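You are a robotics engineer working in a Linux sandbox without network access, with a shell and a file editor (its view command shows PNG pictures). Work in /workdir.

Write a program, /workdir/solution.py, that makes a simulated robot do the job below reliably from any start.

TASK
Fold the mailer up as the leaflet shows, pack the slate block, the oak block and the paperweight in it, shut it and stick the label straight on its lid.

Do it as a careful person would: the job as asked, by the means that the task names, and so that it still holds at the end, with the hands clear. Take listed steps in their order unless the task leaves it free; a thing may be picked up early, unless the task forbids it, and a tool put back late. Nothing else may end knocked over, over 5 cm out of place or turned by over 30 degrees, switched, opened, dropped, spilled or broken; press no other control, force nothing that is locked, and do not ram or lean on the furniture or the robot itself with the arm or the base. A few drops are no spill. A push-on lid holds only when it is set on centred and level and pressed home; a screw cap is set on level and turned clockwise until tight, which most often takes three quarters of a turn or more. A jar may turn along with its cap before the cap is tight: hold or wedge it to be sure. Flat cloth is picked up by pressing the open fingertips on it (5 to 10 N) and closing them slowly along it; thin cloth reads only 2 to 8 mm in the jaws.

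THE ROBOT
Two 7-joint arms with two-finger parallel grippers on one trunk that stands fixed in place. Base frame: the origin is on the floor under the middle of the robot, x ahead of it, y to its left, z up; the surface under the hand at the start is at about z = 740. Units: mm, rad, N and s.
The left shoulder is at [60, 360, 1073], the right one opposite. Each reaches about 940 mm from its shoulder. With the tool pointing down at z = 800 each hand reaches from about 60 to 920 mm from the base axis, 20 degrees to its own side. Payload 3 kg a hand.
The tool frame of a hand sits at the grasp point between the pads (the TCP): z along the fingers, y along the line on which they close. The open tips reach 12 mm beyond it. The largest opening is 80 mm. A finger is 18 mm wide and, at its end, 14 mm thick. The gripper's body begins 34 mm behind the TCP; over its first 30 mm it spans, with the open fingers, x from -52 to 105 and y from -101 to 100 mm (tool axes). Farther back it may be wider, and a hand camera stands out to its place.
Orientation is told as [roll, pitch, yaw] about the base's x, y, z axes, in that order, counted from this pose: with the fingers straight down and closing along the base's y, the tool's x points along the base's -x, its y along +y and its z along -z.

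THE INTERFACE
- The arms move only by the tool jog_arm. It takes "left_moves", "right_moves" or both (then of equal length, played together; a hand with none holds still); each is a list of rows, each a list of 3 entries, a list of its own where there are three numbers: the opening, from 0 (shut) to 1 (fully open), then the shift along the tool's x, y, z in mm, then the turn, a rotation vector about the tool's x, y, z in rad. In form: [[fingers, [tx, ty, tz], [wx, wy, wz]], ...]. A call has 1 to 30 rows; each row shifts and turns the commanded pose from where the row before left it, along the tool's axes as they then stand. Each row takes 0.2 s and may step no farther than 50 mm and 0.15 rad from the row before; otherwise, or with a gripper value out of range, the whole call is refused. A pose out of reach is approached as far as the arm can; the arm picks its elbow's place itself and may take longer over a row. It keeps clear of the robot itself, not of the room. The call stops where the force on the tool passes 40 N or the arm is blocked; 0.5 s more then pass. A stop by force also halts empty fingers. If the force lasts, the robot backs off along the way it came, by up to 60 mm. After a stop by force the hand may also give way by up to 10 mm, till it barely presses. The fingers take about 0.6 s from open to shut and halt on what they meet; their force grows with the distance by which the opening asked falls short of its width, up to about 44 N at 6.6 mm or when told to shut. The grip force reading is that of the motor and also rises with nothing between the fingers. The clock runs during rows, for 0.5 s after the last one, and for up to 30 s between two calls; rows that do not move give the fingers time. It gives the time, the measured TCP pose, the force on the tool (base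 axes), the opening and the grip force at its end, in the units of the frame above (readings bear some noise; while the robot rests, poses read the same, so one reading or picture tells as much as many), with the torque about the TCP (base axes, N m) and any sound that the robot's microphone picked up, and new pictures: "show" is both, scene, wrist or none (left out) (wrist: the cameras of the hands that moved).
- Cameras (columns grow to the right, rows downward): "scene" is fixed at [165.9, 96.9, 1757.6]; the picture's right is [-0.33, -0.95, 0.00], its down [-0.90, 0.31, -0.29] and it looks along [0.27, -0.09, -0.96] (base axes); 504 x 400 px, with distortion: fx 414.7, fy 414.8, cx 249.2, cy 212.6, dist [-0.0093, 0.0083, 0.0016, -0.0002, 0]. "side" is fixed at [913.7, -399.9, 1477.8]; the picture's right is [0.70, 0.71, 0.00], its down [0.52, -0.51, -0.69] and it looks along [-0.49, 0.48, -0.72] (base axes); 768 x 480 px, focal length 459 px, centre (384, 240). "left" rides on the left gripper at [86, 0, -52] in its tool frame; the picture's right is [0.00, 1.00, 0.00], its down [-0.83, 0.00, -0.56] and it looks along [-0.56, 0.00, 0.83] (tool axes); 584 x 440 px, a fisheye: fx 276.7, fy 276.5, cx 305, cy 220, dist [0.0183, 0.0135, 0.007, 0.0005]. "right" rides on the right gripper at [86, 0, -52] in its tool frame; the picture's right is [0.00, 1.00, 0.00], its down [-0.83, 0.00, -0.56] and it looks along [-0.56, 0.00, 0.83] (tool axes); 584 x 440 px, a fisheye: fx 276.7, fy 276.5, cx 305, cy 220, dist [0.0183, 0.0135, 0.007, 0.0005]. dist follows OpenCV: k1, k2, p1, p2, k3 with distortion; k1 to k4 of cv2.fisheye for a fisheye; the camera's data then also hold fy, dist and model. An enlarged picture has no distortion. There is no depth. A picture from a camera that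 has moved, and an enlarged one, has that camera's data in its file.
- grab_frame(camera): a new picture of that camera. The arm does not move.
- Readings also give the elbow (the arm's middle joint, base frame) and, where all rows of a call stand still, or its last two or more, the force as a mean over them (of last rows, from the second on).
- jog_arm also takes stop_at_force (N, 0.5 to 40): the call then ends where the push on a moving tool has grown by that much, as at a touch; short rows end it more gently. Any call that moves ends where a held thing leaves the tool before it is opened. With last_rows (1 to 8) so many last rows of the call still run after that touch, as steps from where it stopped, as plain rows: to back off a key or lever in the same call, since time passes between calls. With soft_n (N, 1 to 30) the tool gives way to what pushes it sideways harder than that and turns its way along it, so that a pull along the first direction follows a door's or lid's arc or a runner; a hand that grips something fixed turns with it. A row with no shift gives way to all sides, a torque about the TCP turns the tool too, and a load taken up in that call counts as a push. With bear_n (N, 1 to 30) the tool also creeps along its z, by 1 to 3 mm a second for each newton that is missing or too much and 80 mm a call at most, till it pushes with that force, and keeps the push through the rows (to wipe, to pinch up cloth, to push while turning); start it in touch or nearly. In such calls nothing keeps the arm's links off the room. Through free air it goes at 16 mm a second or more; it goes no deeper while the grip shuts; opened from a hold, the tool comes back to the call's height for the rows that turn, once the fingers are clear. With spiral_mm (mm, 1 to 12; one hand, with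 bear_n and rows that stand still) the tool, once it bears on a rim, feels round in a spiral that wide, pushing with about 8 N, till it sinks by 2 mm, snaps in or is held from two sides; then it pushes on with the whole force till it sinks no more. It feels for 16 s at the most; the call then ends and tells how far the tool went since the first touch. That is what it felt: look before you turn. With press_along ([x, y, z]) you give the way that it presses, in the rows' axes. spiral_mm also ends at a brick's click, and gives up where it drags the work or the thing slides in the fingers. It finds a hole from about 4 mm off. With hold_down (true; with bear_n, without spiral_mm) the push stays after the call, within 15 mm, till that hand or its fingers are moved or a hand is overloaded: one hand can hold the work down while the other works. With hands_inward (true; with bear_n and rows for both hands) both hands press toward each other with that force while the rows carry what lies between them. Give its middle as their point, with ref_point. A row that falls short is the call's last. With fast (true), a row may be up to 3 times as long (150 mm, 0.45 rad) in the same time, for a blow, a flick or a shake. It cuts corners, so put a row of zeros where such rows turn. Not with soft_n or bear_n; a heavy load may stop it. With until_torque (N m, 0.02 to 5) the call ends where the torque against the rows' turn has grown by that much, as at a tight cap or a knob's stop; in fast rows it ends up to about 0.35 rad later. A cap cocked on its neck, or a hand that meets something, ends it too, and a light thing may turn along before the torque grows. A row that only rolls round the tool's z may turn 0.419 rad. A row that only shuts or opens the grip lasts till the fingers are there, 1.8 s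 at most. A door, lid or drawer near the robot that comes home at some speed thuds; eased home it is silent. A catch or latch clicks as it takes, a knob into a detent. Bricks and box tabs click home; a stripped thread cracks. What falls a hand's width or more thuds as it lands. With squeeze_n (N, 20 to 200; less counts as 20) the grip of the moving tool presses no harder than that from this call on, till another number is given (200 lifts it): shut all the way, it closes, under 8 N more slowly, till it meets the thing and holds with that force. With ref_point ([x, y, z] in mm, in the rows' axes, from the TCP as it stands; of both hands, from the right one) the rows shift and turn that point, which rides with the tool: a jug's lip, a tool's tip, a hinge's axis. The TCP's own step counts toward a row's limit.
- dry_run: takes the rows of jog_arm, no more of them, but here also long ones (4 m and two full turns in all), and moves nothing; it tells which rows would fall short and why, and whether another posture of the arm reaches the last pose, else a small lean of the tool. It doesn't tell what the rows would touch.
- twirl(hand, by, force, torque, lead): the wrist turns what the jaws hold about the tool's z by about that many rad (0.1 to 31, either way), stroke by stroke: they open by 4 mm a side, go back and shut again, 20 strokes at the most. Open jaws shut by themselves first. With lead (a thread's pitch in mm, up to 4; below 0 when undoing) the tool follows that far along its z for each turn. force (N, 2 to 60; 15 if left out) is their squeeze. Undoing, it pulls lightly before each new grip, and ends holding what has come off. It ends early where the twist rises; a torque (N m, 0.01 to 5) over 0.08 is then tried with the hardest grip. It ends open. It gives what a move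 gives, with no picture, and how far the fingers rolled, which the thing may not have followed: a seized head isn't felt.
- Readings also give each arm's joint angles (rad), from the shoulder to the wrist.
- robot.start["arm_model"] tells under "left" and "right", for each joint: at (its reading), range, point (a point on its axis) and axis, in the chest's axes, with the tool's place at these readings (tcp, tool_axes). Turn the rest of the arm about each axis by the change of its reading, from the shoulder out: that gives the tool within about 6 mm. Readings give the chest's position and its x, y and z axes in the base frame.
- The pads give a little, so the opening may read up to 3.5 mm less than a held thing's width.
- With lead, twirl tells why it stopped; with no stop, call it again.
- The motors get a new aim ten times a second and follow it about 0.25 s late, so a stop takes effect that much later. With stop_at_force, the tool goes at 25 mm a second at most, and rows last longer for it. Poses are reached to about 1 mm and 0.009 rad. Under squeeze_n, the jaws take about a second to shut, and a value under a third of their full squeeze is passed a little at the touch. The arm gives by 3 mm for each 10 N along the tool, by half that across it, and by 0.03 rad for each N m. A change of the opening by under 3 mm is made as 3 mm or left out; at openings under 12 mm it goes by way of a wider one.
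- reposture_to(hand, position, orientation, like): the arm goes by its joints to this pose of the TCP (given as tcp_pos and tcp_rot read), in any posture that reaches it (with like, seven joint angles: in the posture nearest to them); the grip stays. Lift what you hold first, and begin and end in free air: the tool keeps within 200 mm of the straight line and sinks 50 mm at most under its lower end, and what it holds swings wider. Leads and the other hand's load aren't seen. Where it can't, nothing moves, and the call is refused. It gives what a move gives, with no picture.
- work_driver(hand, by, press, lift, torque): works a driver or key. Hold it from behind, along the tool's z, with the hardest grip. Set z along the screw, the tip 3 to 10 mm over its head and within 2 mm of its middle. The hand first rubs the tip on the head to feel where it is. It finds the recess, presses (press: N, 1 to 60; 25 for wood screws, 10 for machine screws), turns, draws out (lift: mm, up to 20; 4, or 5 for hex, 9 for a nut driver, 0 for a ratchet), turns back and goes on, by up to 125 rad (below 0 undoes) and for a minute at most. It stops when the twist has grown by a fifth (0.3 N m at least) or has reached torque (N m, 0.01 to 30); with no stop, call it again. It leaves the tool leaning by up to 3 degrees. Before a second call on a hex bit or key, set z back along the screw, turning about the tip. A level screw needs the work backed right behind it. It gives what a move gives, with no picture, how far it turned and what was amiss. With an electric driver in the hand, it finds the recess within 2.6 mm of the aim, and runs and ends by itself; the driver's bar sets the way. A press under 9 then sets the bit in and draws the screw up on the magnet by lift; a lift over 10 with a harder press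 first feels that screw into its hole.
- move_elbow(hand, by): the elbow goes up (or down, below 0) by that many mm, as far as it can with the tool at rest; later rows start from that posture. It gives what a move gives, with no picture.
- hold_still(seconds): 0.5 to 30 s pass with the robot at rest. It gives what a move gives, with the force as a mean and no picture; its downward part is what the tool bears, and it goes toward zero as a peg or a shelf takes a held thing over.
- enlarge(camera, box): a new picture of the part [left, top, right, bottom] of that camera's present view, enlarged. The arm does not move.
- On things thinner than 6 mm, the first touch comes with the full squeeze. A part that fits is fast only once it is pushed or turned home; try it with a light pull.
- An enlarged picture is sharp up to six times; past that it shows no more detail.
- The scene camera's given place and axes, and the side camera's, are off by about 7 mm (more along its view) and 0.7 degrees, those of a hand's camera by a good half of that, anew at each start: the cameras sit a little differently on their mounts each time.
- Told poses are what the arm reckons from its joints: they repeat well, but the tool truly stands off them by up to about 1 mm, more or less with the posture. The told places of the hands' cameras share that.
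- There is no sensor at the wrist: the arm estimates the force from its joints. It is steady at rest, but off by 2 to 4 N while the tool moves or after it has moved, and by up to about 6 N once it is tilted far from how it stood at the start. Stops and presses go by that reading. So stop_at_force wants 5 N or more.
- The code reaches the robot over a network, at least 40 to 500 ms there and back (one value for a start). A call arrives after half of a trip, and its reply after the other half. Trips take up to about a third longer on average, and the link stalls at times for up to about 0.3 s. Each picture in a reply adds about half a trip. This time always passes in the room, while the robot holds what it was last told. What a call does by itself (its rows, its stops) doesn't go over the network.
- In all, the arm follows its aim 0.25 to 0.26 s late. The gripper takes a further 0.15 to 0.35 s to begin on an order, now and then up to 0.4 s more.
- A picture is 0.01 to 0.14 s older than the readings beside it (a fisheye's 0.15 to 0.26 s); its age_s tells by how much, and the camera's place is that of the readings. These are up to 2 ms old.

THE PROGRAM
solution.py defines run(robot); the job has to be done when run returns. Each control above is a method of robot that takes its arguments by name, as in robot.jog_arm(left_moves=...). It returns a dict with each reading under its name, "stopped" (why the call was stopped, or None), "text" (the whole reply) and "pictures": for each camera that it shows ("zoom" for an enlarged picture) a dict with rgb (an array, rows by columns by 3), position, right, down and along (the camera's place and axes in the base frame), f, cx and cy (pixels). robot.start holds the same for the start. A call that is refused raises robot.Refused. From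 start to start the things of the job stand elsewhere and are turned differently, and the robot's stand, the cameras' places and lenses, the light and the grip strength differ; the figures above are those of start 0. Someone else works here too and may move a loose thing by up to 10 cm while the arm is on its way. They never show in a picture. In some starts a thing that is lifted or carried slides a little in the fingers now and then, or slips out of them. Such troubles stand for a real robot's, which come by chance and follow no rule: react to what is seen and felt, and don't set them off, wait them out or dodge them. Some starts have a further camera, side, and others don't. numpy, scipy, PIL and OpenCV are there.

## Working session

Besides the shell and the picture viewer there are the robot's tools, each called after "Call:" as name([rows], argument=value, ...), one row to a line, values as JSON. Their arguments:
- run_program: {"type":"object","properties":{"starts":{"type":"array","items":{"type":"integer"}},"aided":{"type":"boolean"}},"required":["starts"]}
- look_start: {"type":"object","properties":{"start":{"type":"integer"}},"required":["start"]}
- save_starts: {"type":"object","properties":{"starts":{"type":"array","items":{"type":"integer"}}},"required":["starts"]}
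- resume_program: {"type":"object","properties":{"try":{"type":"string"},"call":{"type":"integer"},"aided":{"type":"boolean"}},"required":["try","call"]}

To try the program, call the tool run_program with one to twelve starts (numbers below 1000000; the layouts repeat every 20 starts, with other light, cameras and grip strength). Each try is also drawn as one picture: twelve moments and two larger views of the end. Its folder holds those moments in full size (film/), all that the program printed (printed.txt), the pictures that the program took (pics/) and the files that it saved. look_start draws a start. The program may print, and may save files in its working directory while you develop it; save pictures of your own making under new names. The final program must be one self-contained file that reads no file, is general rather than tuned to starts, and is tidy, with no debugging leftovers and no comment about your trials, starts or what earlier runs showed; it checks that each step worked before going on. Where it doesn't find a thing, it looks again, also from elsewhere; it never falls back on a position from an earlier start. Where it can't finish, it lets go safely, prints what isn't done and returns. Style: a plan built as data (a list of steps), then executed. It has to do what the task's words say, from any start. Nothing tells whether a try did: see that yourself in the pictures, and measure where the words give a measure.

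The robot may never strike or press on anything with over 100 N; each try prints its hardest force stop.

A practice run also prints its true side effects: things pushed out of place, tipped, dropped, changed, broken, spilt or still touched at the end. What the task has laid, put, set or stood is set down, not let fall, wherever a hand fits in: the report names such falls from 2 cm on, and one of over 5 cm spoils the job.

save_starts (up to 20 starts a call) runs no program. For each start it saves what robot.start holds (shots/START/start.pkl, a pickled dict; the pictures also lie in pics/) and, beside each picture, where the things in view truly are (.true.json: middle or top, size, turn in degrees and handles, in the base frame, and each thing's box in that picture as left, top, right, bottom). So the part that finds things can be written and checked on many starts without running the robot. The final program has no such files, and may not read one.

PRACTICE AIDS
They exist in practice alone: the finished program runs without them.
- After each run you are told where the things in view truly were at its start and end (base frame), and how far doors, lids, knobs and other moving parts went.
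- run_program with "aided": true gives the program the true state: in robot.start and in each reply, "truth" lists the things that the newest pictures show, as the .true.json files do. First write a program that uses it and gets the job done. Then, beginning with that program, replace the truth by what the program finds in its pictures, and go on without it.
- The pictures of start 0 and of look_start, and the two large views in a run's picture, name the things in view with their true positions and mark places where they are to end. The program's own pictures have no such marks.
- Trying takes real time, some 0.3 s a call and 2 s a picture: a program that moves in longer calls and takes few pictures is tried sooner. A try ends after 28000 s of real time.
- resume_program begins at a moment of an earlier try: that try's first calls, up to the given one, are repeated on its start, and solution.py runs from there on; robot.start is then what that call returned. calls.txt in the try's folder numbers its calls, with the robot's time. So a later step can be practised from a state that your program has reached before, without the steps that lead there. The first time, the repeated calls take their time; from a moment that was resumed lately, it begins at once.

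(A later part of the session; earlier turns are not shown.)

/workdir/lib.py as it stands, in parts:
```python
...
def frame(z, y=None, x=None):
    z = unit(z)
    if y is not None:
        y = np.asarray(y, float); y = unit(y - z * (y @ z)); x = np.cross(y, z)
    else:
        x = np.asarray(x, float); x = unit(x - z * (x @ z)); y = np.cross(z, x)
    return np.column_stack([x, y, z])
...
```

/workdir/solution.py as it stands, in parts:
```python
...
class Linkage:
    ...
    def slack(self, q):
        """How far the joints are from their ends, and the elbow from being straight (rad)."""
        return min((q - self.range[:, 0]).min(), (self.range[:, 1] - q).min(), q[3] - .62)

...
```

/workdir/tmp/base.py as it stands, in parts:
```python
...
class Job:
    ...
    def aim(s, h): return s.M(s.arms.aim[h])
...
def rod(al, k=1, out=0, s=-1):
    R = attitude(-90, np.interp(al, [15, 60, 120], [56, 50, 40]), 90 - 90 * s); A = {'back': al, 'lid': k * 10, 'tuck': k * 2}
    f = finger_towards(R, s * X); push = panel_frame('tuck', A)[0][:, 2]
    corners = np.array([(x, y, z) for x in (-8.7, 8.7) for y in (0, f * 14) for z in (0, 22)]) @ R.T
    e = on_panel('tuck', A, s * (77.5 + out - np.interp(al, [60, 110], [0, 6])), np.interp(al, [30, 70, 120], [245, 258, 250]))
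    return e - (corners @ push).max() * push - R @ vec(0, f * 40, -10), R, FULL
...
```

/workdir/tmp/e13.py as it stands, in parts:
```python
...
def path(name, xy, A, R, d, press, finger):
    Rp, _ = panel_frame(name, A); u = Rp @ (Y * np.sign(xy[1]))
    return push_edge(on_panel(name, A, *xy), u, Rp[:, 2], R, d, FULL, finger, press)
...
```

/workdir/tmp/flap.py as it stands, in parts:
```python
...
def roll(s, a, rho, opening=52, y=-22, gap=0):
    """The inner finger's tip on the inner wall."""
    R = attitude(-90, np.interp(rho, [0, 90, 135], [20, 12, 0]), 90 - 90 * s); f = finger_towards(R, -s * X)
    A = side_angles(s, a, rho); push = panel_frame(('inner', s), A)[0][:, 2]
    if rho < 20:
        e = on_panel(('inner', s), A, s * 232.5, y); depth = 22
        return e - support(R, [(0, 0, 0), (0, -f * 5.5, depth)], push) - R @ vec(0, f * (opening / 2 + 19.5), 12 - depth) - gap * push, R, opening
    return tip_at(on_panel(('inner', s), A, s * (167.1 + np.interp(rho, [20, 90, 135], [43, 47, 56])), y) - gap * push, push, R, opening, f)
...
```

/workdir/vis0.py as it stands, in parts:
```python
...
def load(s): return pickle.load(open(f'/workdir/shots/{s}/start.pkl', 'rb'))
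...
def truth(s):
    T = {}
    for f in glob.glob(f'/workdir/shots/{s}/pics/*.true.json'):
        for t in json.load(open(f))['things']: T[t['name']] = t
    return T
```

View /workdir/tmp/a.png

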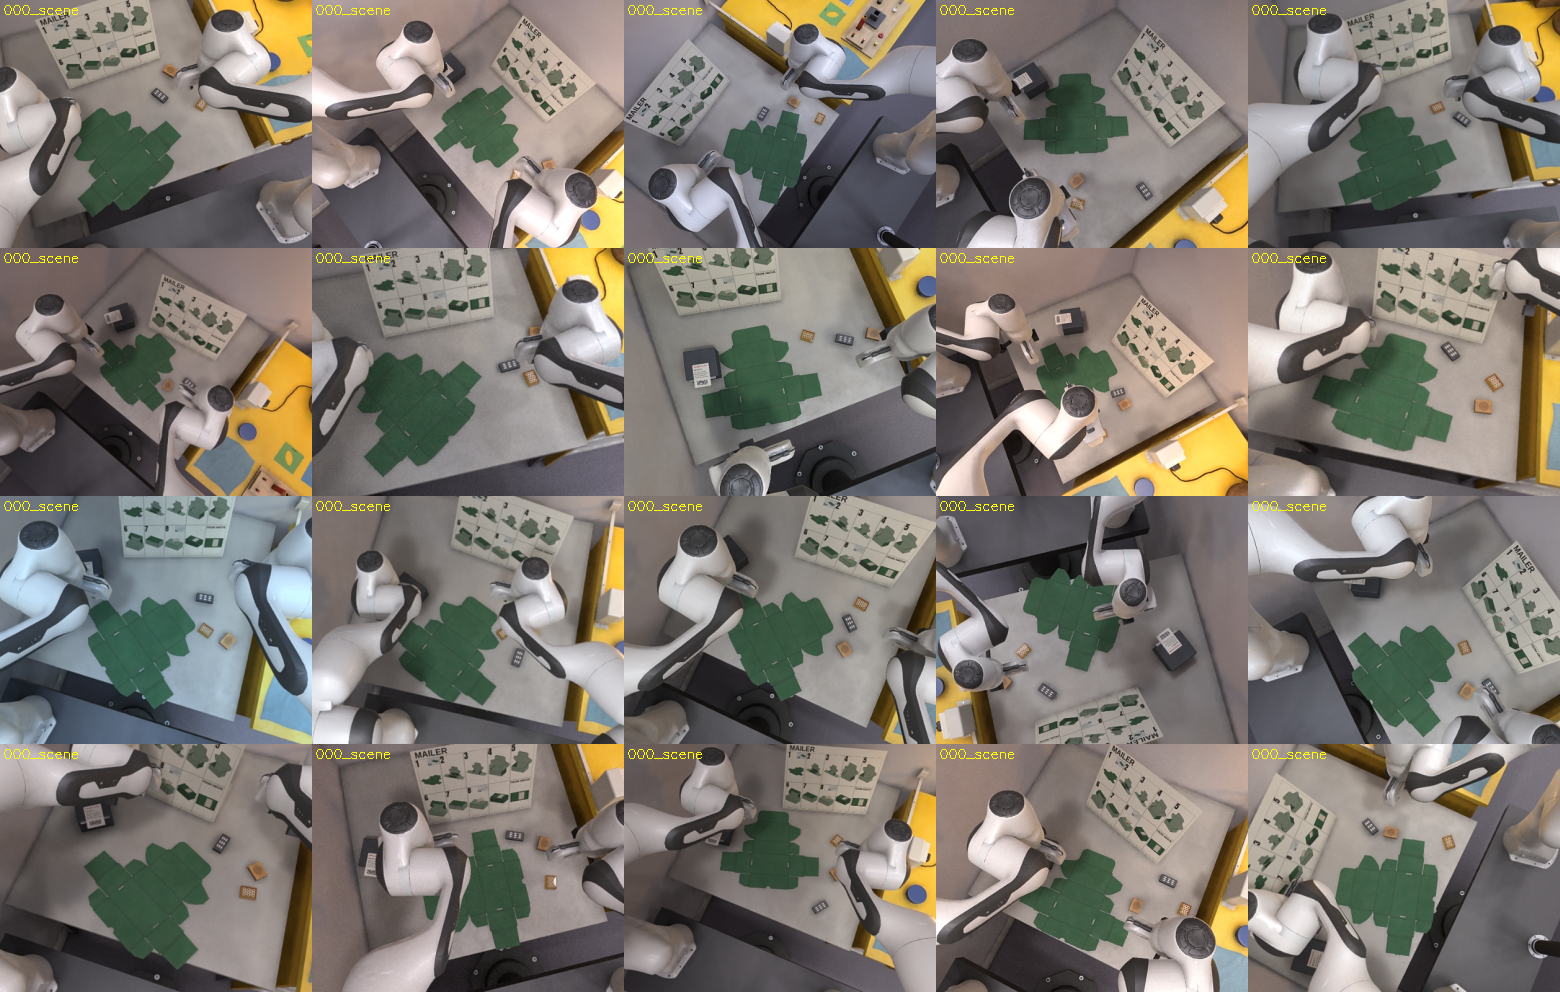

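```bash
cd /workdir && mkdir -p old && cp -r src old/src_v1 && python3 - <<'EOF'
from vis0 import *
for i in range(20):
    t=load(i); T=truth(i); print(i,t['chest position'],t['left_tcp_pos'],t['right_tcp_pos'],t['arm_model']['left']['point'][1], T['mailer']['centre'][2] if 'mailer' in T else None, [(n,v.get('centre')) for n,v in T.items() if not n.startswith(('mailer','label','oak','slate','paper'))][:3])
print({k:v for k,v in t['arm_model']['left'].items() if k not in ('at','range','point','axis')})
EOF
```

```text
0 [0.2, 0.1, 1073.1] [510.2, 319.4, 1005.4] [494.2, -173.8, 1011.4] [60.0, 360.0, 0.0] 741.0 []
1 [-0.0, 0.0, 1073.1] [537.5, 312.8, 1056.6] [556.8, -197.9, 1067.3] [60.0, 360.0, 0.0] 741.0 [('silver polish tin lid', [655.0, -500.0, 879.0]), ('silver polish tin', [655.0, -500.0, 870.0])]
2 [0.1, 0.0, 1073.0] [637.4, 228.5, 1063.8] [610.8, -301.7, 999.7] [60.0, 360.0, 0.0] 741.0 [('silver polish tin lid', [655.0, -500.0, 879.0]), ('silver polish tin', [655.0, -500.0, 870.0]), ('lamp plug', [790.0, -460.0, 932.0])]
3 [-0.0, 0.0, 1073.1] [468.2, 321.2, 1032.3] [409.0, -32.8, 1052.7] [60.0, 360.0, 0.0] 741.0 []
4 [-0.2, -0.1, 1073.0] [551.5, 198.1, 1047.0] [515.9, -183.1, 1006.3] [60.0, 360.0, 0.0] 741.0 []
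5 [0.0, -0.0, 1073.1] [497.3, 305.2, 1055.5] [584.4, -186.6, 1018.1] [60.0, 360.0, 0.0] 741.0 [('silver polish tin lid', [655.0, -450.0, 879.0]), ('silver polish tin', [655.0, -450.0, 870.0]), ('lamp plug', [790.0, -410.0, 932.0])]
6 [0.0, -0.0, 1073.0] [615.7, 320.6, 1043.3] [573.6, -231.5, 990.4] [60.0, 360.0, 0.0] 741.0 [('silver polish tin lid', [655.0, -500.0, 879.0]), ('silver polish tin', [655.0, -500.0, 870.0]), ('polishing cloth', [485.0, -504.0, 861.0])]
7 [-0.0, -0.1, 1072.9] [440.7, 271.5, 1082.3] [574.5, -164.5, 1071.8] [60.0, 360.0, 0.0] 742.0 [('polishing cloth', [585.0, -505.0, 861.0])]
8 [-0.0, -0.1, 1073.1] [481.5, 205.4, 996.3] [556.4, -163.1, 1068.8] [60.0, 360.0, 0.0] 741.0 []
9 [-0.1, -0.1, 1072.9] [451.7, 311.5, 993.0] [661.2, -152.9, 1017.8] [60.0, 360.0, 0.0] 741.0 [('silver polish tin lid', [505.0, -400.0, 879.0])]
10 [0.0, 0.0, 1073.0] [482.4, 249.4, 1032.4] [617.7, -237.3, 1070.5] [60.0, 360.0, 0.0] 741.0 [('silver polish tin lid', [555.0, -500.0, 879.0]), ('silver polish tin', [555.0, -500.0, 870.0])]
11 [0.0, -0.0, 1073.1] [498.3, 432.6, 981.3] [561.7, 12.7, 1004.8] [60.0, 360.0, 0.0] 741.0 []
12 [-0.1, 0.1, 1073.0] [587.9, 299.7, 1051.0] [639.0, -267.6, 1026.7] [60.0, 360.0, 0.0] 741.0 [('silver polish tin lid', [655.0, -500.0, 879.0]), ('silver polish tin', [655.0, -500.0, 870.0]), ('polishing cloth', [485.0, -504.0, 861.0])]
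13 [0.1, 0.2, 1073.0] [513.1, 262.9, 988.2] [620.2, -171.2, 1025.5] [60.0, 360.0, 0.0] 741.0 [('lamp plug', [740.0, -410.0, 932.0]), ('silver polish tin lid', [605.0, -450.0, 879.0])]
14 [0.0, 0.0, 1073.0] [597.6, 356.4, 1077.0] [562.1, -177.8, 1061.3] [60.0, 360.0, 0.0] 741.0 [('silver polish tin lid', [555.0, -450.0, 879.0]), ('silver polish tin', [555.0, -450.0, 870.0]), ('polishing cloth', [385.0, -454.0, 861.0])]
15 [0.0, -0.1, 1073.0] [635.1, 230.4, 992.8] [659.1, -212.8, 1035.4] [60.0, 360.0, 0.0] 741.0 [('silver polish tin lid', [555.0, -500.0, 879.0]), ('silver polish tin', [555.0, -500.0, 870.0])]
16 [0.0, 0.0, 1073.2] [629.7, 240.2, 1032.5] [540.8, -189.4, 1016.9] [60.0, 360.0, 0.0] 741.0 [('silver polish tin lid', [605.0, -500.0, 879.0])]
17 [0.0, 0.1, 1072.9] [590.6, 291.2, 1021.8] [584.8, -215.6, 1003.8] [60.0, 360.0, 0.0] 741.0 [('lamp plug', [740.0, -460.0, 932.0]), ('silver polish tin lid', [605.0, -500.0, 879.0]), ('silver polish tin', [605.0, -500.0, 870.0])]
18 [-0.1, -0.0, 1072.9] [624.6, 306.4, 1047.5] [539.6, -125.2, 1046.7] [60.0, 360.0, 0.0] 741.0 []
19 [0.2, 0.1, 1073.0] [636.0, 276.5, 1009.9] [545.2, -252.9, 977.4] [60.0, 360.0, 0.0] 741.0 [('silver polish tin lid', [555.0, -500.0, 879.0]), ('silver polish tin', [555.0, -500.0, 870.0]), ('polishing cloth', [385.0, -504.0, 861.0])]
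{'slides': [False, False, False, False, False, False, False], 'tcp': [636.0, 276.7, -63.0], 'tool_axes': [[-1.0, 0.0004, 0.0], [0.0004, 1.0, -0.0002], [0.0, -0.0002, -1.0]]}
```

```bash
cd /workdir && python3 - <<'EOF'
from vis0 import *
O=[]
for s in (0,1,3,5,8,11,13,17):
    c=load(s)['pictures']['side']; O.append(cv2.resize(c['rgb'],None,fx=.52,fy=.52,interpolation=cv2.INTER_AREA))
cv2.imwrite('tmp/a.png',np.vstack([np.hstack(O[:4]),np.hstack(O[4:])])[...,::-1])
EOF
```

```text
(no output)
```

View /workdir/tmp/a.png

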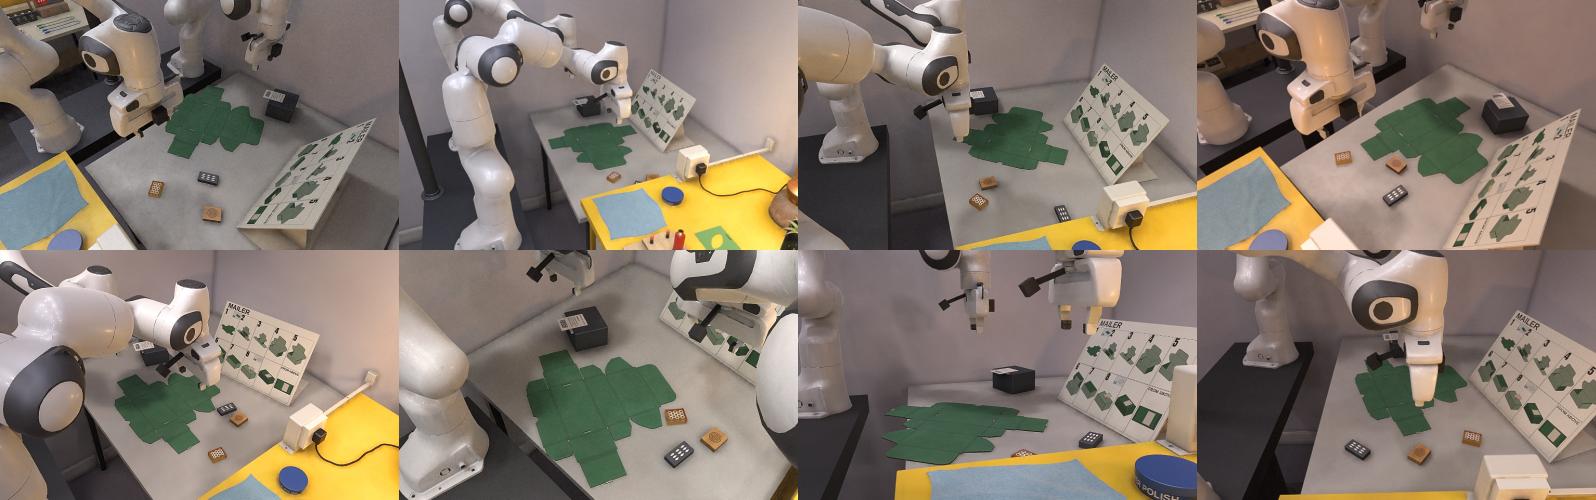

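```bash
cd /workdir && rm src/*.py && cat > src/10_geo.py <<'EOF'
from collections import namedtuple
from itertools import product

import cv2
import numpy as np
from scipy.optimize import least_squares
from scipy.spatial import cKDTree
from scipy.spatial.transform import Rotation

X, Y, Z = np.eye(3)
HANDS = ('left', 'right')
TABLE = 740.
FULL = 80.                      # the jaws' largest opening
DOWN = np.diag([-1., 1., -1.])  # the tool's axes at zero roll, pitch and yaw


class Setback(Exception):
    """A step did not do what it was meant to do."""


# ================================================================ geometry
# Lengths are in mm and angles in degrees. A pose is (position, tool axes, opening of the jaws).

def vec(*v):
    return np.array(v, float)


def unit(v):
    return np.asarray(v, float) / np.linalg.norm(v)


def cross_matrix(v):
    return np.array([[0, -v[2], v[1]], [v[2], 0, -v[0]], [-v[1], v[0], 0]])


def rot(axis, degrees):
    K, angle = cross_matrix(unit(axis)), np.radians(degrees)
    return np.eye(3) + np.sin(angle) * K + (1 - np.cos(angle)) * K @ K


def wrapped(angle, period=360):
    return (angle + period / 2) % period - period / 2


def attitude(camera, lean=0., towards=0.):
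    """Tool axes of a hand that points down with its camera at the bearing `camera`, and then has
    its wrist leant by `lean` towards the bearing `towards` (counted from x to y)."""
    return rot(rot(Z, towards) @ Y, lean) @ rot(Z, camera + 180) @ DOWN


def shifted(pose, x=0., y=0., z=0.):
    return pose[0] + vec(x, y, z), pose[1], pose[2]


def backed(pose, distance):
    return pose[0] - distance * pose[1][:, 2], pose[1], pose[2]


def opened(pose, opening):
    return pose[0], pose[1], opening


def mirrored(pose):
    return pose[0] * (-1, 1, 1), np.diag([-1, 1, 1]) @ pose[1] @ np.diag([1, -1, 1]), pose[2]


class Place:
    """Where a thing stands on the table. With side = -1, poses in its frame are mirrored in x."""

    def __init__(self, x, y, yaw, side=1):
        self.x, self.y, self.yaw, self.side = x, y, yaw, side
        self.origin, self.axes = vec(x, y, TABLE), rot(Z, yaw) * (side, 1, 1)

    def seen_from(self, side):
        return Place(self.x, self.y, self.yaw, side)

    def points(self, local):
        return self.origin + np.asarray(local) @ self.axes.T

    def local(self, points):
        return (np.asarray(points) - self.origin) @ self.axes

    def pose(self, local):
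        return self.points(local[0]), self.axes @ local[1] * (1, self.side, 1), local[2]

    def local_pose(self, pose):
        return self.local(pose[0]), self.axes.T @ pose[1] * (1, self.side, 1), pose[2]

    def towards(self, other, share):
        return Place(self.x + share * (other.x - self.x), self.y + share * (other.y - self.y),
                     self.yaw + share * wrapped(other.yaw - self.yaw), self.side)

    def distance(self, other):
        return np.hypot(other.x - self.x, other.y - self.y)


BASE = Place(0, 0, 0)


# ---------------------------------------------------------------- the fingers

def finger_towards(R, direction):
    return 1 if R[:, 1] @ direction > 0 else -1


def support(R, points, push):
    """How far ahead, along `push`, the foremost of these points of the tool lies."""
    return (np.array(points, float) @ R.T @ push).max() * push


def tip_at(point, push, R, opening=0., finger=0):
    """The pose whose fingertip (+1 or -1; 0 for both) pushes on a face at `point`."""
    ys = (finger * opening / 2, finger * (opening / 2 + 14)) if finger else (-opening / 2 - 14, opening / 2 + 14)
    corners = np.array([(x, y, 12.) for x in (-8.7, 8.7) for y in ys])
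    middle = corners.mean(0)
    return point - support(R, corners - middle, push) - R @ middle, R, opening


# ---------------------------------------------------------------- the mailer
# Its frame: x along the long walls, y towards the lid, z up from the table.

BOARD = 3.
FRONT_EDGE, LID_EDGE, TUCK_EDGE, FLAP_EDGE = -118.3, 218., 280., 232.5


def make_panels():
    """name: (parent, a point on the crease, the crease's axis, the outline on the flat blank)"""
    def whole(*half):
        return list(half) + [(-x, y) for x, y in half[::-1]]

    panels = {
        'floor': (None, (0, 0), X, whole((93.3, -51.5), (93.3, 51.5))),
        'front': ('floor', (0, -51.5), -X, whole((90, -51.5), (90, -118.3), (11, -118.3), (9, -112.5), (4, -108.3))),
        'back': ('floor', (0, 51.5), X, whole((90, 51.5), (90, 118.3))),
        'lid': ('back', (0, 118.3), X, whole((82, 118.3), (82, 218))),
        'tuck': ('lid', (0, 218), X, whole((77.5, 218), (77.5, 260), (74, 270), (62, 279), (53, 280))),
    }
    ear = [(90, 54.7), (132.5, 54.7), (137.5, 59.5), (137.5, 100), (112, 115), (90, 115.5)]
    wing = [(82, 121), (96, 126), (108, 132), (119, 141), (130, 153), (140, 165.5), (140, 192), (82, 213)]
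    for s in (1, -1):
        for name, parent, crease, outline in (
                ('front ear', 'front', 90, [(x, -y) for x, y in ear]),
                ('back ear', 'back', 90, ear),
                ('outer', 'floor', 93.3, [(93.3, -53), (160.3, -53), (160.3, 53), (93.3, 53)]),
                ('rim', ('outer', s), 160.3, [(160.3, -50), (167.1, -50), (167.1, 50), (160.3, 50)]),
                ('inner', ('rim', s), 167.1, [(167.1, -48.5), (232.5, -45.3), (232.5, 45.3), (167.1, 48.5)]),
                ('wing', 'lid', 82, wing)):
            panels[name, s] = (parent, (s * crease, 0), -s * Y, [(s * x, y) for x, y in outline])
    return panels


PANELS = make_panels()


def panel_frame(name, angles):
    """(R, t) that takes points of the flat blank on this panel to where they are once folded."""
    parent, point, axis, _ = PANELS[name]
    if parent is None:
        return np.eye(3), np.zeros(3)
    R, t = panel_frame(parent, angles)
    if not angles.get(name):
        return R, t
    turn, pivot = rot(axis, angles[name]), vec(*point, BOARD / 2)
    return R @ turn, t + R @ (pivot - turn @ pivot)


def on_panel(name, angles, x, y, z=0.):
    R, t = panel_frame(name, angles)
    return t + R @ vec(x, y, z)


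def panel_normal(name, angles):
    return panel_frame(name, angles)[0][:, 2]


def along_outline(outline, spacing):
    corners = np.array(outline, float)
    return np.vstack([np.linspace(a, b, 1 + int(np.linalg.norm(b - a) / spacing), endpoint=False)
                      for a, b in zip(corners, np.roll(corners, -1, 0))])


def mailer_points(angles):
    """A coarse cloud of points on the mailer, in its own frame."""
    clouds = []
    for name, (_, _, _, outline) in PANELS.items():
        R, t = panel_frame(name, angles)
        flat = along_outline(outline, 35)
        clouds.append(np.c_[flat, np.full(len(flat), BOARD / 2)] @ R.T + t)
    return np.vstack(clouds)


EOF
cat > src/15_model.py <<'EOF'
# ================================================================ a model of the arms and the room

class Linkage:
    """Kinematics of one arm, for many postures (rows of joint angles) at a time."""

    # Balls that cover the hand, in the tool's frame: x, y, z and radius.
    HAND = np.array([(0, 0, z, 46) for z in (-245, -210, -175, -140)]
                    + [(0, y, -62, 28) for y in np.linspace(-75, 75, 7)]
                    + [(93, 0, -60, 20), (74, 0, -73, 14), (54, 0, -87, 14), (-32, 0, -62, 22)]
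                    + [(0, y, z, 14) for y in (-47, 47) for z in (-2, -22)], float)

    def __init__(self, start, hand):
        model, chest = start['arm_model'][hand], vec(*start['chest position'])
        self.at, self.range = np.array(model['at']), np.array(model['range'])
        self.points = np.array(model['point']) + chest
        self.axes = np.array([unit(axis) for axis in model['axis']])
        self.crosses = [cross_matrix(axis) for axis in self.axes]
        self.tcp, self.tool = np.array(model['tcp']) + chest, np.array(model['tool_axes']).T
        self.rest = vec(0, -.3, 0, 2.55, 0, .87, 0)
        self.seeds = np.random.default_rng(0).uniform([-2, -1.2, -2.4, 1.2, -2, 0, -3], [2, 1.2, 2.4, 2.8, 2, 2.4, 1.5], (70, 7))

    def forward(self, q):
        R, t = np.tile(np.eye(3), (len(q), 1, 1)), np.zeros((len(q), 3))
        points, axes = np.empty((2, len(q), 7, 3))
        sines, cosines = np.sin(q - self.at)[:, :, None, None], np.cos(q - self.at)[:, :, None, None]
        for i, K in enumerate(self.crosses):
            points[:, i], axes[:, i] = R @ self.points[i] + t, R @ self.axes[i]
            R = R @ (np.eye(3) + sines[:, i] * K + (1 - cosines[:, i]) * (K @ K))
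            t = points[:, i] - R @ self.points[i]
        return R @ self.tcp + t, R @ self.tool, points, axes

    def follow(self, q, p, R, rounds=2):
        """The postures after the least change that takes the tool to a pose, and how far they miss it."""
        for _ in range(rounds):
            tcp, tool, points, axes = self.forward(q)
            error = np.c_[(p - tcp) / 300, Rotation.from_matrix(R @ tool.transpose(0, 2, 1)).as_rotvec()]
            J = np.concatenate([np.cross(axes, tcp[:, None] - points) / 300, axes], 2)
            change = (J @ np.linalg.solve(J.transpose(0, 2, 1) @ J + 1e-3 * np.eye(6), error[:, :, None]))[:, :, 0]
            q = q + change / np.maximum(1, abs(change).max(1, keepdims=True) / .5)
        return q, 300 * np.linalg.norm(error, axis=1)

    def postures(self, p, R, known):
        """Postures of many kinds that reach a pose, the one next to `known` first."""
        q = np.vstack([known, self.rest, self.seeds])
        for _ in range(24):
            q, miss = self.follow(np.clip(q, *self.range.T), p, R, 1)
        found = []
        for candidate in q[(miss < 2) & (self.slack(q) > .05)]:
            if all(abs(candidate - other).max() > .25 for other in found):
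                found.append(candidate)
        return np.array(found).reshape(-1, 7)

    def slack(self, q):
        """How far the joints are from their ends, and the elbow from being straight (rad)."""
        return np.minimum(np.minimum(q - self.range[:, 0], self.range[:, 1] - q).min(-1), q[..., 3] - .55)

    def balls(self, q):
        """Balls (x, y, z, radius) that cover the arm: 7 on its pillar and upper arm, 17 on the forearm, then the hand."""
        tcp, tool, points, axes = self.forward(q)
        shoulder, elbow, wrist, hub = points[:, 1], points[:, 3], points[:, 4], axes[:, 5]
        back = axes[:, 4] * np.sign((axes[:, 4] * (elbow - wrist)).sum(1, keepdims=True))
        rods = [(shoulder - 280 * Z, shoulder, 75, 4), (.7 * shoulder + .3 * points[:, 2], points[:, 2], 62, 3),
                (elbow - 55 * axes[:, 3], elbow + 55 * axes[:, 3], 58, 3), (wrist + 210 * back, elbow, 60, 4),
                (wrist + 90 * hub + 30 * back, wrist + 50 * hub + 200 * back, 36, 5),
                (wrist, wrist + 80 * hub, 52, 3), (wrist, tcp - 207 * tool[:, :, 2], 48, 2)]
        centres = [np.linspace(a, b, count, axis=1) for a, b, _, count in rods]
        centres.append(tcp[:, None] + self.HAND[:, :3] @ tool.transpose(0, 2, 1))
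        radii = np.r_[np.repeat([rod[2] for rod in rods], [rod[3] for rod in rods]), self.HAND[:, 3]]
        return np.dstack([np.concatenate(centres, 1), np.broadcast_to(radii, (len(q), len(radii)))])


UPPER_ARM, FOREARM, ARM, HAND = slice(0, 7), slice(7, 24), slice(0, 24), slice(24, None)


def gap(a, b):
    """The least gap between two sets of balls, for each posture."""
    squares = (a[..., :, None, :3] - b[..., None, :, :3]) ** 2
    return (np.sqrt(squares.sum(-1)) - a[..., :, None, 3] - b[..., None, :, 3]).min((-1, -2))


def gap_between_arms(a, b):
    """How near the hands come to each other is settled by the poses, so it is left out."""
    return np.minimum(gap(a[..., ARM, :], b), gap(a[..., HAND, :], b[..., ARM, :]))


def clearance(balls, boxes):
    """The least gap between balls and upright boxes (place, lower corner, upper corner)."""
    least = np.full(balls.shape[:-2], 999.)
    for place, lower, upper in boxes:
        local = place.local(balls[..., :3])
        beyond = np.maximum(np.subtract(lower, local), local - upper)
        outside = np.linalg.norm(np.maximum(beyond, 0), axis=-1) + np.minimum(beyond.max(-1), 0)
        least = np.minimum(least, (outside - balls[..., 3]).min(-1))
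    return least


def cloud_clearance(balls, cloud):
    gaps = np.full(balls.shape[:-1], 999.)
    near = np.linalg.norm(np.maximum(np.maximum(cloud.mins - balls[..., :3], balls[..., :3] - cloud.maxes), 0), axis=-1) < 130
    gaps[near] = cloud.query(balls[near][:, :3])[0] - balls[near][:, 3]
    return gaps.min(-1)


EOF
cat > src/20_steps.py <<'EOF'
# ================================================================ the steps that plans are made of

Within = namedtuple('Within', 'place')              # the poses of the next steps are in this frame
Reach = namedtuple('Reach', 'hand pose height')     # up to that height, across in a chosen posture, and down
Move = namedtuple('Move', 'paths speed options')    # {hand: poses} in step, at `speed` mm a row
Touch = namedtuple('Touch', 'hand pose')            # feels for the height of what lies under the pose
Press = namedtuple('Press', 'hand force')           # bears down with this force
Wait = namedtuple('Wait', 'seconds')
Call = namedtuple('Call', 'function')               # function(job) senses, corrects or raises Setback


def move(hand, poses, speed, **options):
    return Move({hand: poses if isinstance(poses, list) else [poses]}, speed, options)


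def raised_to(pose, height):
    return vec(*pose[0][:2], max(pose[0][2], TABLE + height)), pose[1], pose[2]


def stride(a, b, length, angle):
    """The poses that lead from a to b in even steps."""
    twist = Rotation.from_matrix(a[1].T @ b[1]).as_rotvec()
    return b[0] - a[0], twist, max(1, int(np.ceil(max(np.linalg.norm(b[0] - a[0]) / length, np.linalg.norm(twist) / angle) - 1e-6)))


def in_step(now, paths, length, angle):
    """Cuts the paths of one hand or both into rows: a list of {hand: pose}."""
    rows, now = [], {hand: now[hand] for hand in paths}
    for i in range(max(map(len, paths.values()))):
        goals = {hand: path[min(i, len(path) - 1)] for hand, path in paths.items()}
        twists = {hand: Rotation.from_matrix(now[hand][1].T @ goal[1]).as_rotvec() for hand, goal in goals.items()}
        count = max(max(np.linalg.norm(goals[hand][0] - now[hand][0]) / length, np.linalg.norm(twists[hand]) / angle)
                    for hand in goals)
        count = max(1, int(np.ceil(count - 1e-6)))
        for share in np.arange(1, count + 1) / count:
            rows.append({hand: (now[hand][0] + share * (goal[0] - now[hand][0]),
                                now[hand][1] @ Rotation.from_rotvec(share * twists[hand]).as_matrix(), goal[2])
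                         for hand, goal in goals.items()})
        now = goals
    return rows


class Rehearsal:
    """Plays steps on the model of the arms. Chooses the posture in which each Reach arrives, and
    tells the least margin (mm) that is then kept to the room, the other arm and the joints' ends."""

    ENOUGH = 45.

    def __init__(self, steps, aims):
        self.frames, self.legs = [dict(aims)], [[hand, None, 0] for hand in HANDS]
        place, now = BASE, dict(aims)
        for index, step in enumerate(steps):
            if isinstance(step, Within):
                place = step.place
            elif isinstance(step, Move):
                self.play(now, {hand: [place.pose(pose) for pose in path] for hand, path in step.paths.items()})
            elif isinstance(step, Touch):
                self.play(now, {step.hand: [place.pose(step.pose)]})
            elif isinstance(step, Reach):
                goal = place.pose(step.pose)
                self.play(now, {step.hand: [raised_to(now[step.hand], step.height)]})
                self.frames.append(dict(now))
                now[step.hand] = raised_to(goal, step.height)
                self.legs.append([step.hand, index, len(self.frames)])
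                self.frames.append(dict(now))
                self.play(now, {step.hand: [goal]})
        self.frames.append(dict(now))

    def play(self, now, paths):
        for row in in_step(now, paths, 50, .2):
            now.update(row)
            last = self.frames[-1]
            if any(np.linalg.norm(now[h][0] - last[h][0]) > 22 or abs(now[h][1] - last[h][1]).max() > .1 for h in row):
                self.frames.append(dict(now))

    def hand_balls(self):
        poses = {id(pose): pose for hand, index, first in self.legs if index is not None
                 for pose in self.poses_of(hand, first)}.values()
        return np.vstack([np.c_[p + Linkage.HAND[:, :3] @ R.T, Linkage.HAND[:, 3]] for p, R, _ in poses])

    def poses_of(self, hand, first):
        end = min([start for h, _, start in self.legs if h == hand and start > first] + [len(self.frames)])
        return [frame[hand] for frame in self.frames[first:end]]

    @staticmethod
    def own_margin(linkage, q, boxes, cloud, with_hand=False):
        balls = linkage.balls(q.reshape(-1, 7)).reshape(*q.shape[:-1], -1, 4)
        outer = balls[..., FOREARM.start:, :] if with_hand else balls[..., FOREARM, :]
        margins = [200 * linkage.slack(q), clearance(outer, boxes), cloud_clearance(outer, cloud),
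                   (outer[..., 2] - outer[..., 3]).min(-1) - TABLE,
                   gap(balls[..., UPPER_ARM, :], balls[..., FOREARM.stop - 5:, :]) - 20]
        return np.min(margins, (0, 1)), balls

    def try_leg(self, linkage, starts, poses, boxes, cloud):
        """The best few of these postures: their margins, and their joints and balls at each pose."""
        q, track, strain, last = starts, [], np.zeros(len(starts)), None
        for pose in poses:
            if pose is not last:
                after, miss = linkage.follow(q, *pose[:2])
                strain = np.maximum(strain, np.maximum(abs(after - q).max(1) / .7, miss / 25))
                q, last = after, pose
                track.append(q)
        margins, balls = self.own_margin(linkage, np.array(track), boxes, cloud)
        margins = np.minimum(margins, 80 * (1 - strain))
        times = np.cumsum([a is not b for a, b in zip(poses, [None] + poses)]) - 1
        best = np.argsort(abs(starts - linkage.rest)[:, :6].sum(1) - np.minimum(margins, self.ENOUGH))[:12]
        return margins[best], np.array(track)[times][:, best], balls[times][:, best]

    def choose(self, linkages, joints, boxes, cloud, at_least=-np.inf):
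        """Returns the margin, and the posture for each Reach by its place in the list of steps."""
        options, balls = [], {hand: np.zeros((len(self.frames), HAND.start + len(Linkage.HAND), 4)) for hand in HANDS}
        for hand, index, first in self.legs:
            poses, linkage = self.poses_of(hand, first), linkages[hand]
            starts = joints[hand][None] if index is None else linkage.postures(*poses[0][:2], joints[hand])
            if not len(starts):
                return -999., None
            options.append(self.try_leg(linkage, starts, poses, boxes, cloud))
            if index is not None and options[-1][0].max() < at_least:
                return options[-1][0].max(), None
            balls[hand][first:first + len(poses)] = options[-1][2][:, 0]
        for _ in range(2):
            least, postures, now = np.inf, {}, dict(joints)
            for (hand, index, first), (margins, track, swept) in zip(self.legs, options):
                other = balls[HANDS[hand == 'left']][first:first + len(track), None]
                margins, effort = np.minimum(margins, gap_between_arms(swept, other).min(0) - 15), 0
                if index is not None:
                    way = np.linspace(now[hand], track[0], 7)
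                    free, passing = self.own_margin(linkages[hand], way[1:-1], boxes, cloud, with_hand=True)
                    tcps = linkages[hand].forward(way.reshape(-1, 7))[0].reshape(7, -1, 3)
                    astray = np.linalg.norm(tcps - np.linspace(tcps[0], tcps[-1], 7), axis=2).max(0)
                    margins = np.min([margins, free, gap(passing, other[:1]).min(0) - 15, 220 - astray], 0)
                    effort = abs(track[0] - now[hand]).sum(1) + abs(track[0] - linkages[hand].rest)[:, :6].sum(1)
                best = np.argmax(np.minimum(margins, self.ENOUGH) - effort)
                postures[index], now[hand] = track[0, best], track[-1, best]
                balls[hand][first:first + len(track)] = swept[:, best]
                if index is not None or len(track) > 1 and abs(track[-1] - track[0]).max() > .3:
                    least = min(least, margins[best])
        return least, postures


EOF
python3 - <<'EOF'
s=open('/workdir/src/20_steps.py').read()
a=s.index('def stride'); b=s.index('def in_step')
open('/workdir/src/20_steps.py','w').write(s[:a]+s[b:])
EOF
cat > src/25_arms.py <<'EOF'
# ================================================================ moving the arms

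class Arms:
    """Moves the hands through poses given in the base frame, and keeps the latest readings."""

    def __init__(self, robot):
        self.robot, self.last = robot, robot.start
        self.aim = {hand: (*self.pose(hand), FULL if self.width(hand) > 78 else self.width(hand)) for hand in HANDS}
        self.heard = ''

    def pose(self, hand):
        return vec(*self.last[hand + '_tcp_pos']), Rotation.from_euler('xyz', self.last[hand + '_tcp_rot']).as_matrix() @ DOWN

    def push(self, hand):
        return -vec(*self.last[hand + '_wrist_force'])

    def width(self, hand):
        return self.last[hand + '_gripper_width']

    def joints(self):
        return {hand: vec(*self.last[hand + '_joint angles']) for hand in HANDS}

    def call(self, name, **arguments):
        try:
            self.last = getattr(self.robot, name)(**arguments)
        except self.robot.Refused as refusal:
            raise Setback(f'{name} was refused: {refusal}')
        self.heard += ' '.join(line for line in self.last['text'].split('\n') if 'heard' in line)

    def take_pose_as_aim(self, *hands):
        for hand in hands:
            self.aim[hand] = (*self.pose(hand), self.aim[hand][2])

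    def go(self, paths, speed=45., turn=.145, **options):
        """Plays the paths. Returns whether a touch that was asked for ended them."""
        rows = in_step(self.aim, paths, speed, turn)
        while rows:
            moves = {hand + '_moves': [] for hand in paths}
            for row in rows[:30]:
                for hand, (p, R, opening) in row.items():
                    start, axes, _ = self.aim[hand]
                    moves[hand + '_moves'].append([float(np.clip(opening / FULL, 0, 1)), (axes.T @ (p - start)).tolist(),
                                                   Rotation.from_matrix(axes.T @ R).as_rotvec().tolist()])
                self.aim.update(row)
            self.call('jog_arm', **moves, **options)
            stop = self.last['stopped']
            if stop or 'out of reach' in self.last['text']:
                self.take_pose_as_aim(*paths)
                if stop and 'as much as was asked' in stop:
                    return True
                if not stop or 'left the tool' not in stop:
                    raise Setback(stop or 'a pose was out of reach')
                if not all(path[-1][2] == 0 for path in paths.values()):
                    return self.go({hand: path[-1:] for hand, path in paths.items()}, speed, turn, **options)
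                raise Setback('the jaws lost what they held')
            rows = rows[30:]
        return False

    def swing(self, hand, pose, posture):
        """Goes by the joints to a pose in free air."""
        angles = Rotation.from_matrix(pose[1] @ DOWN).as_euler('xyz')
        self.call('reposture_to', hand=hand, position=pose[0].tolist(), orientation=angles.tolist(), like=posture.tolist())
        if self.last['stopped'] or np.linalg.norm(self.pose(hand)[0] - pose[0]) > 5:
            self.take_pose_as_aim(hand)
            raise Setback(self.last['stopped'] or 'a pose was not reached')
        self.aim[hand] = (*pose[:2], self.aim[hand][2])


EOF
```

```text
(no output)
```

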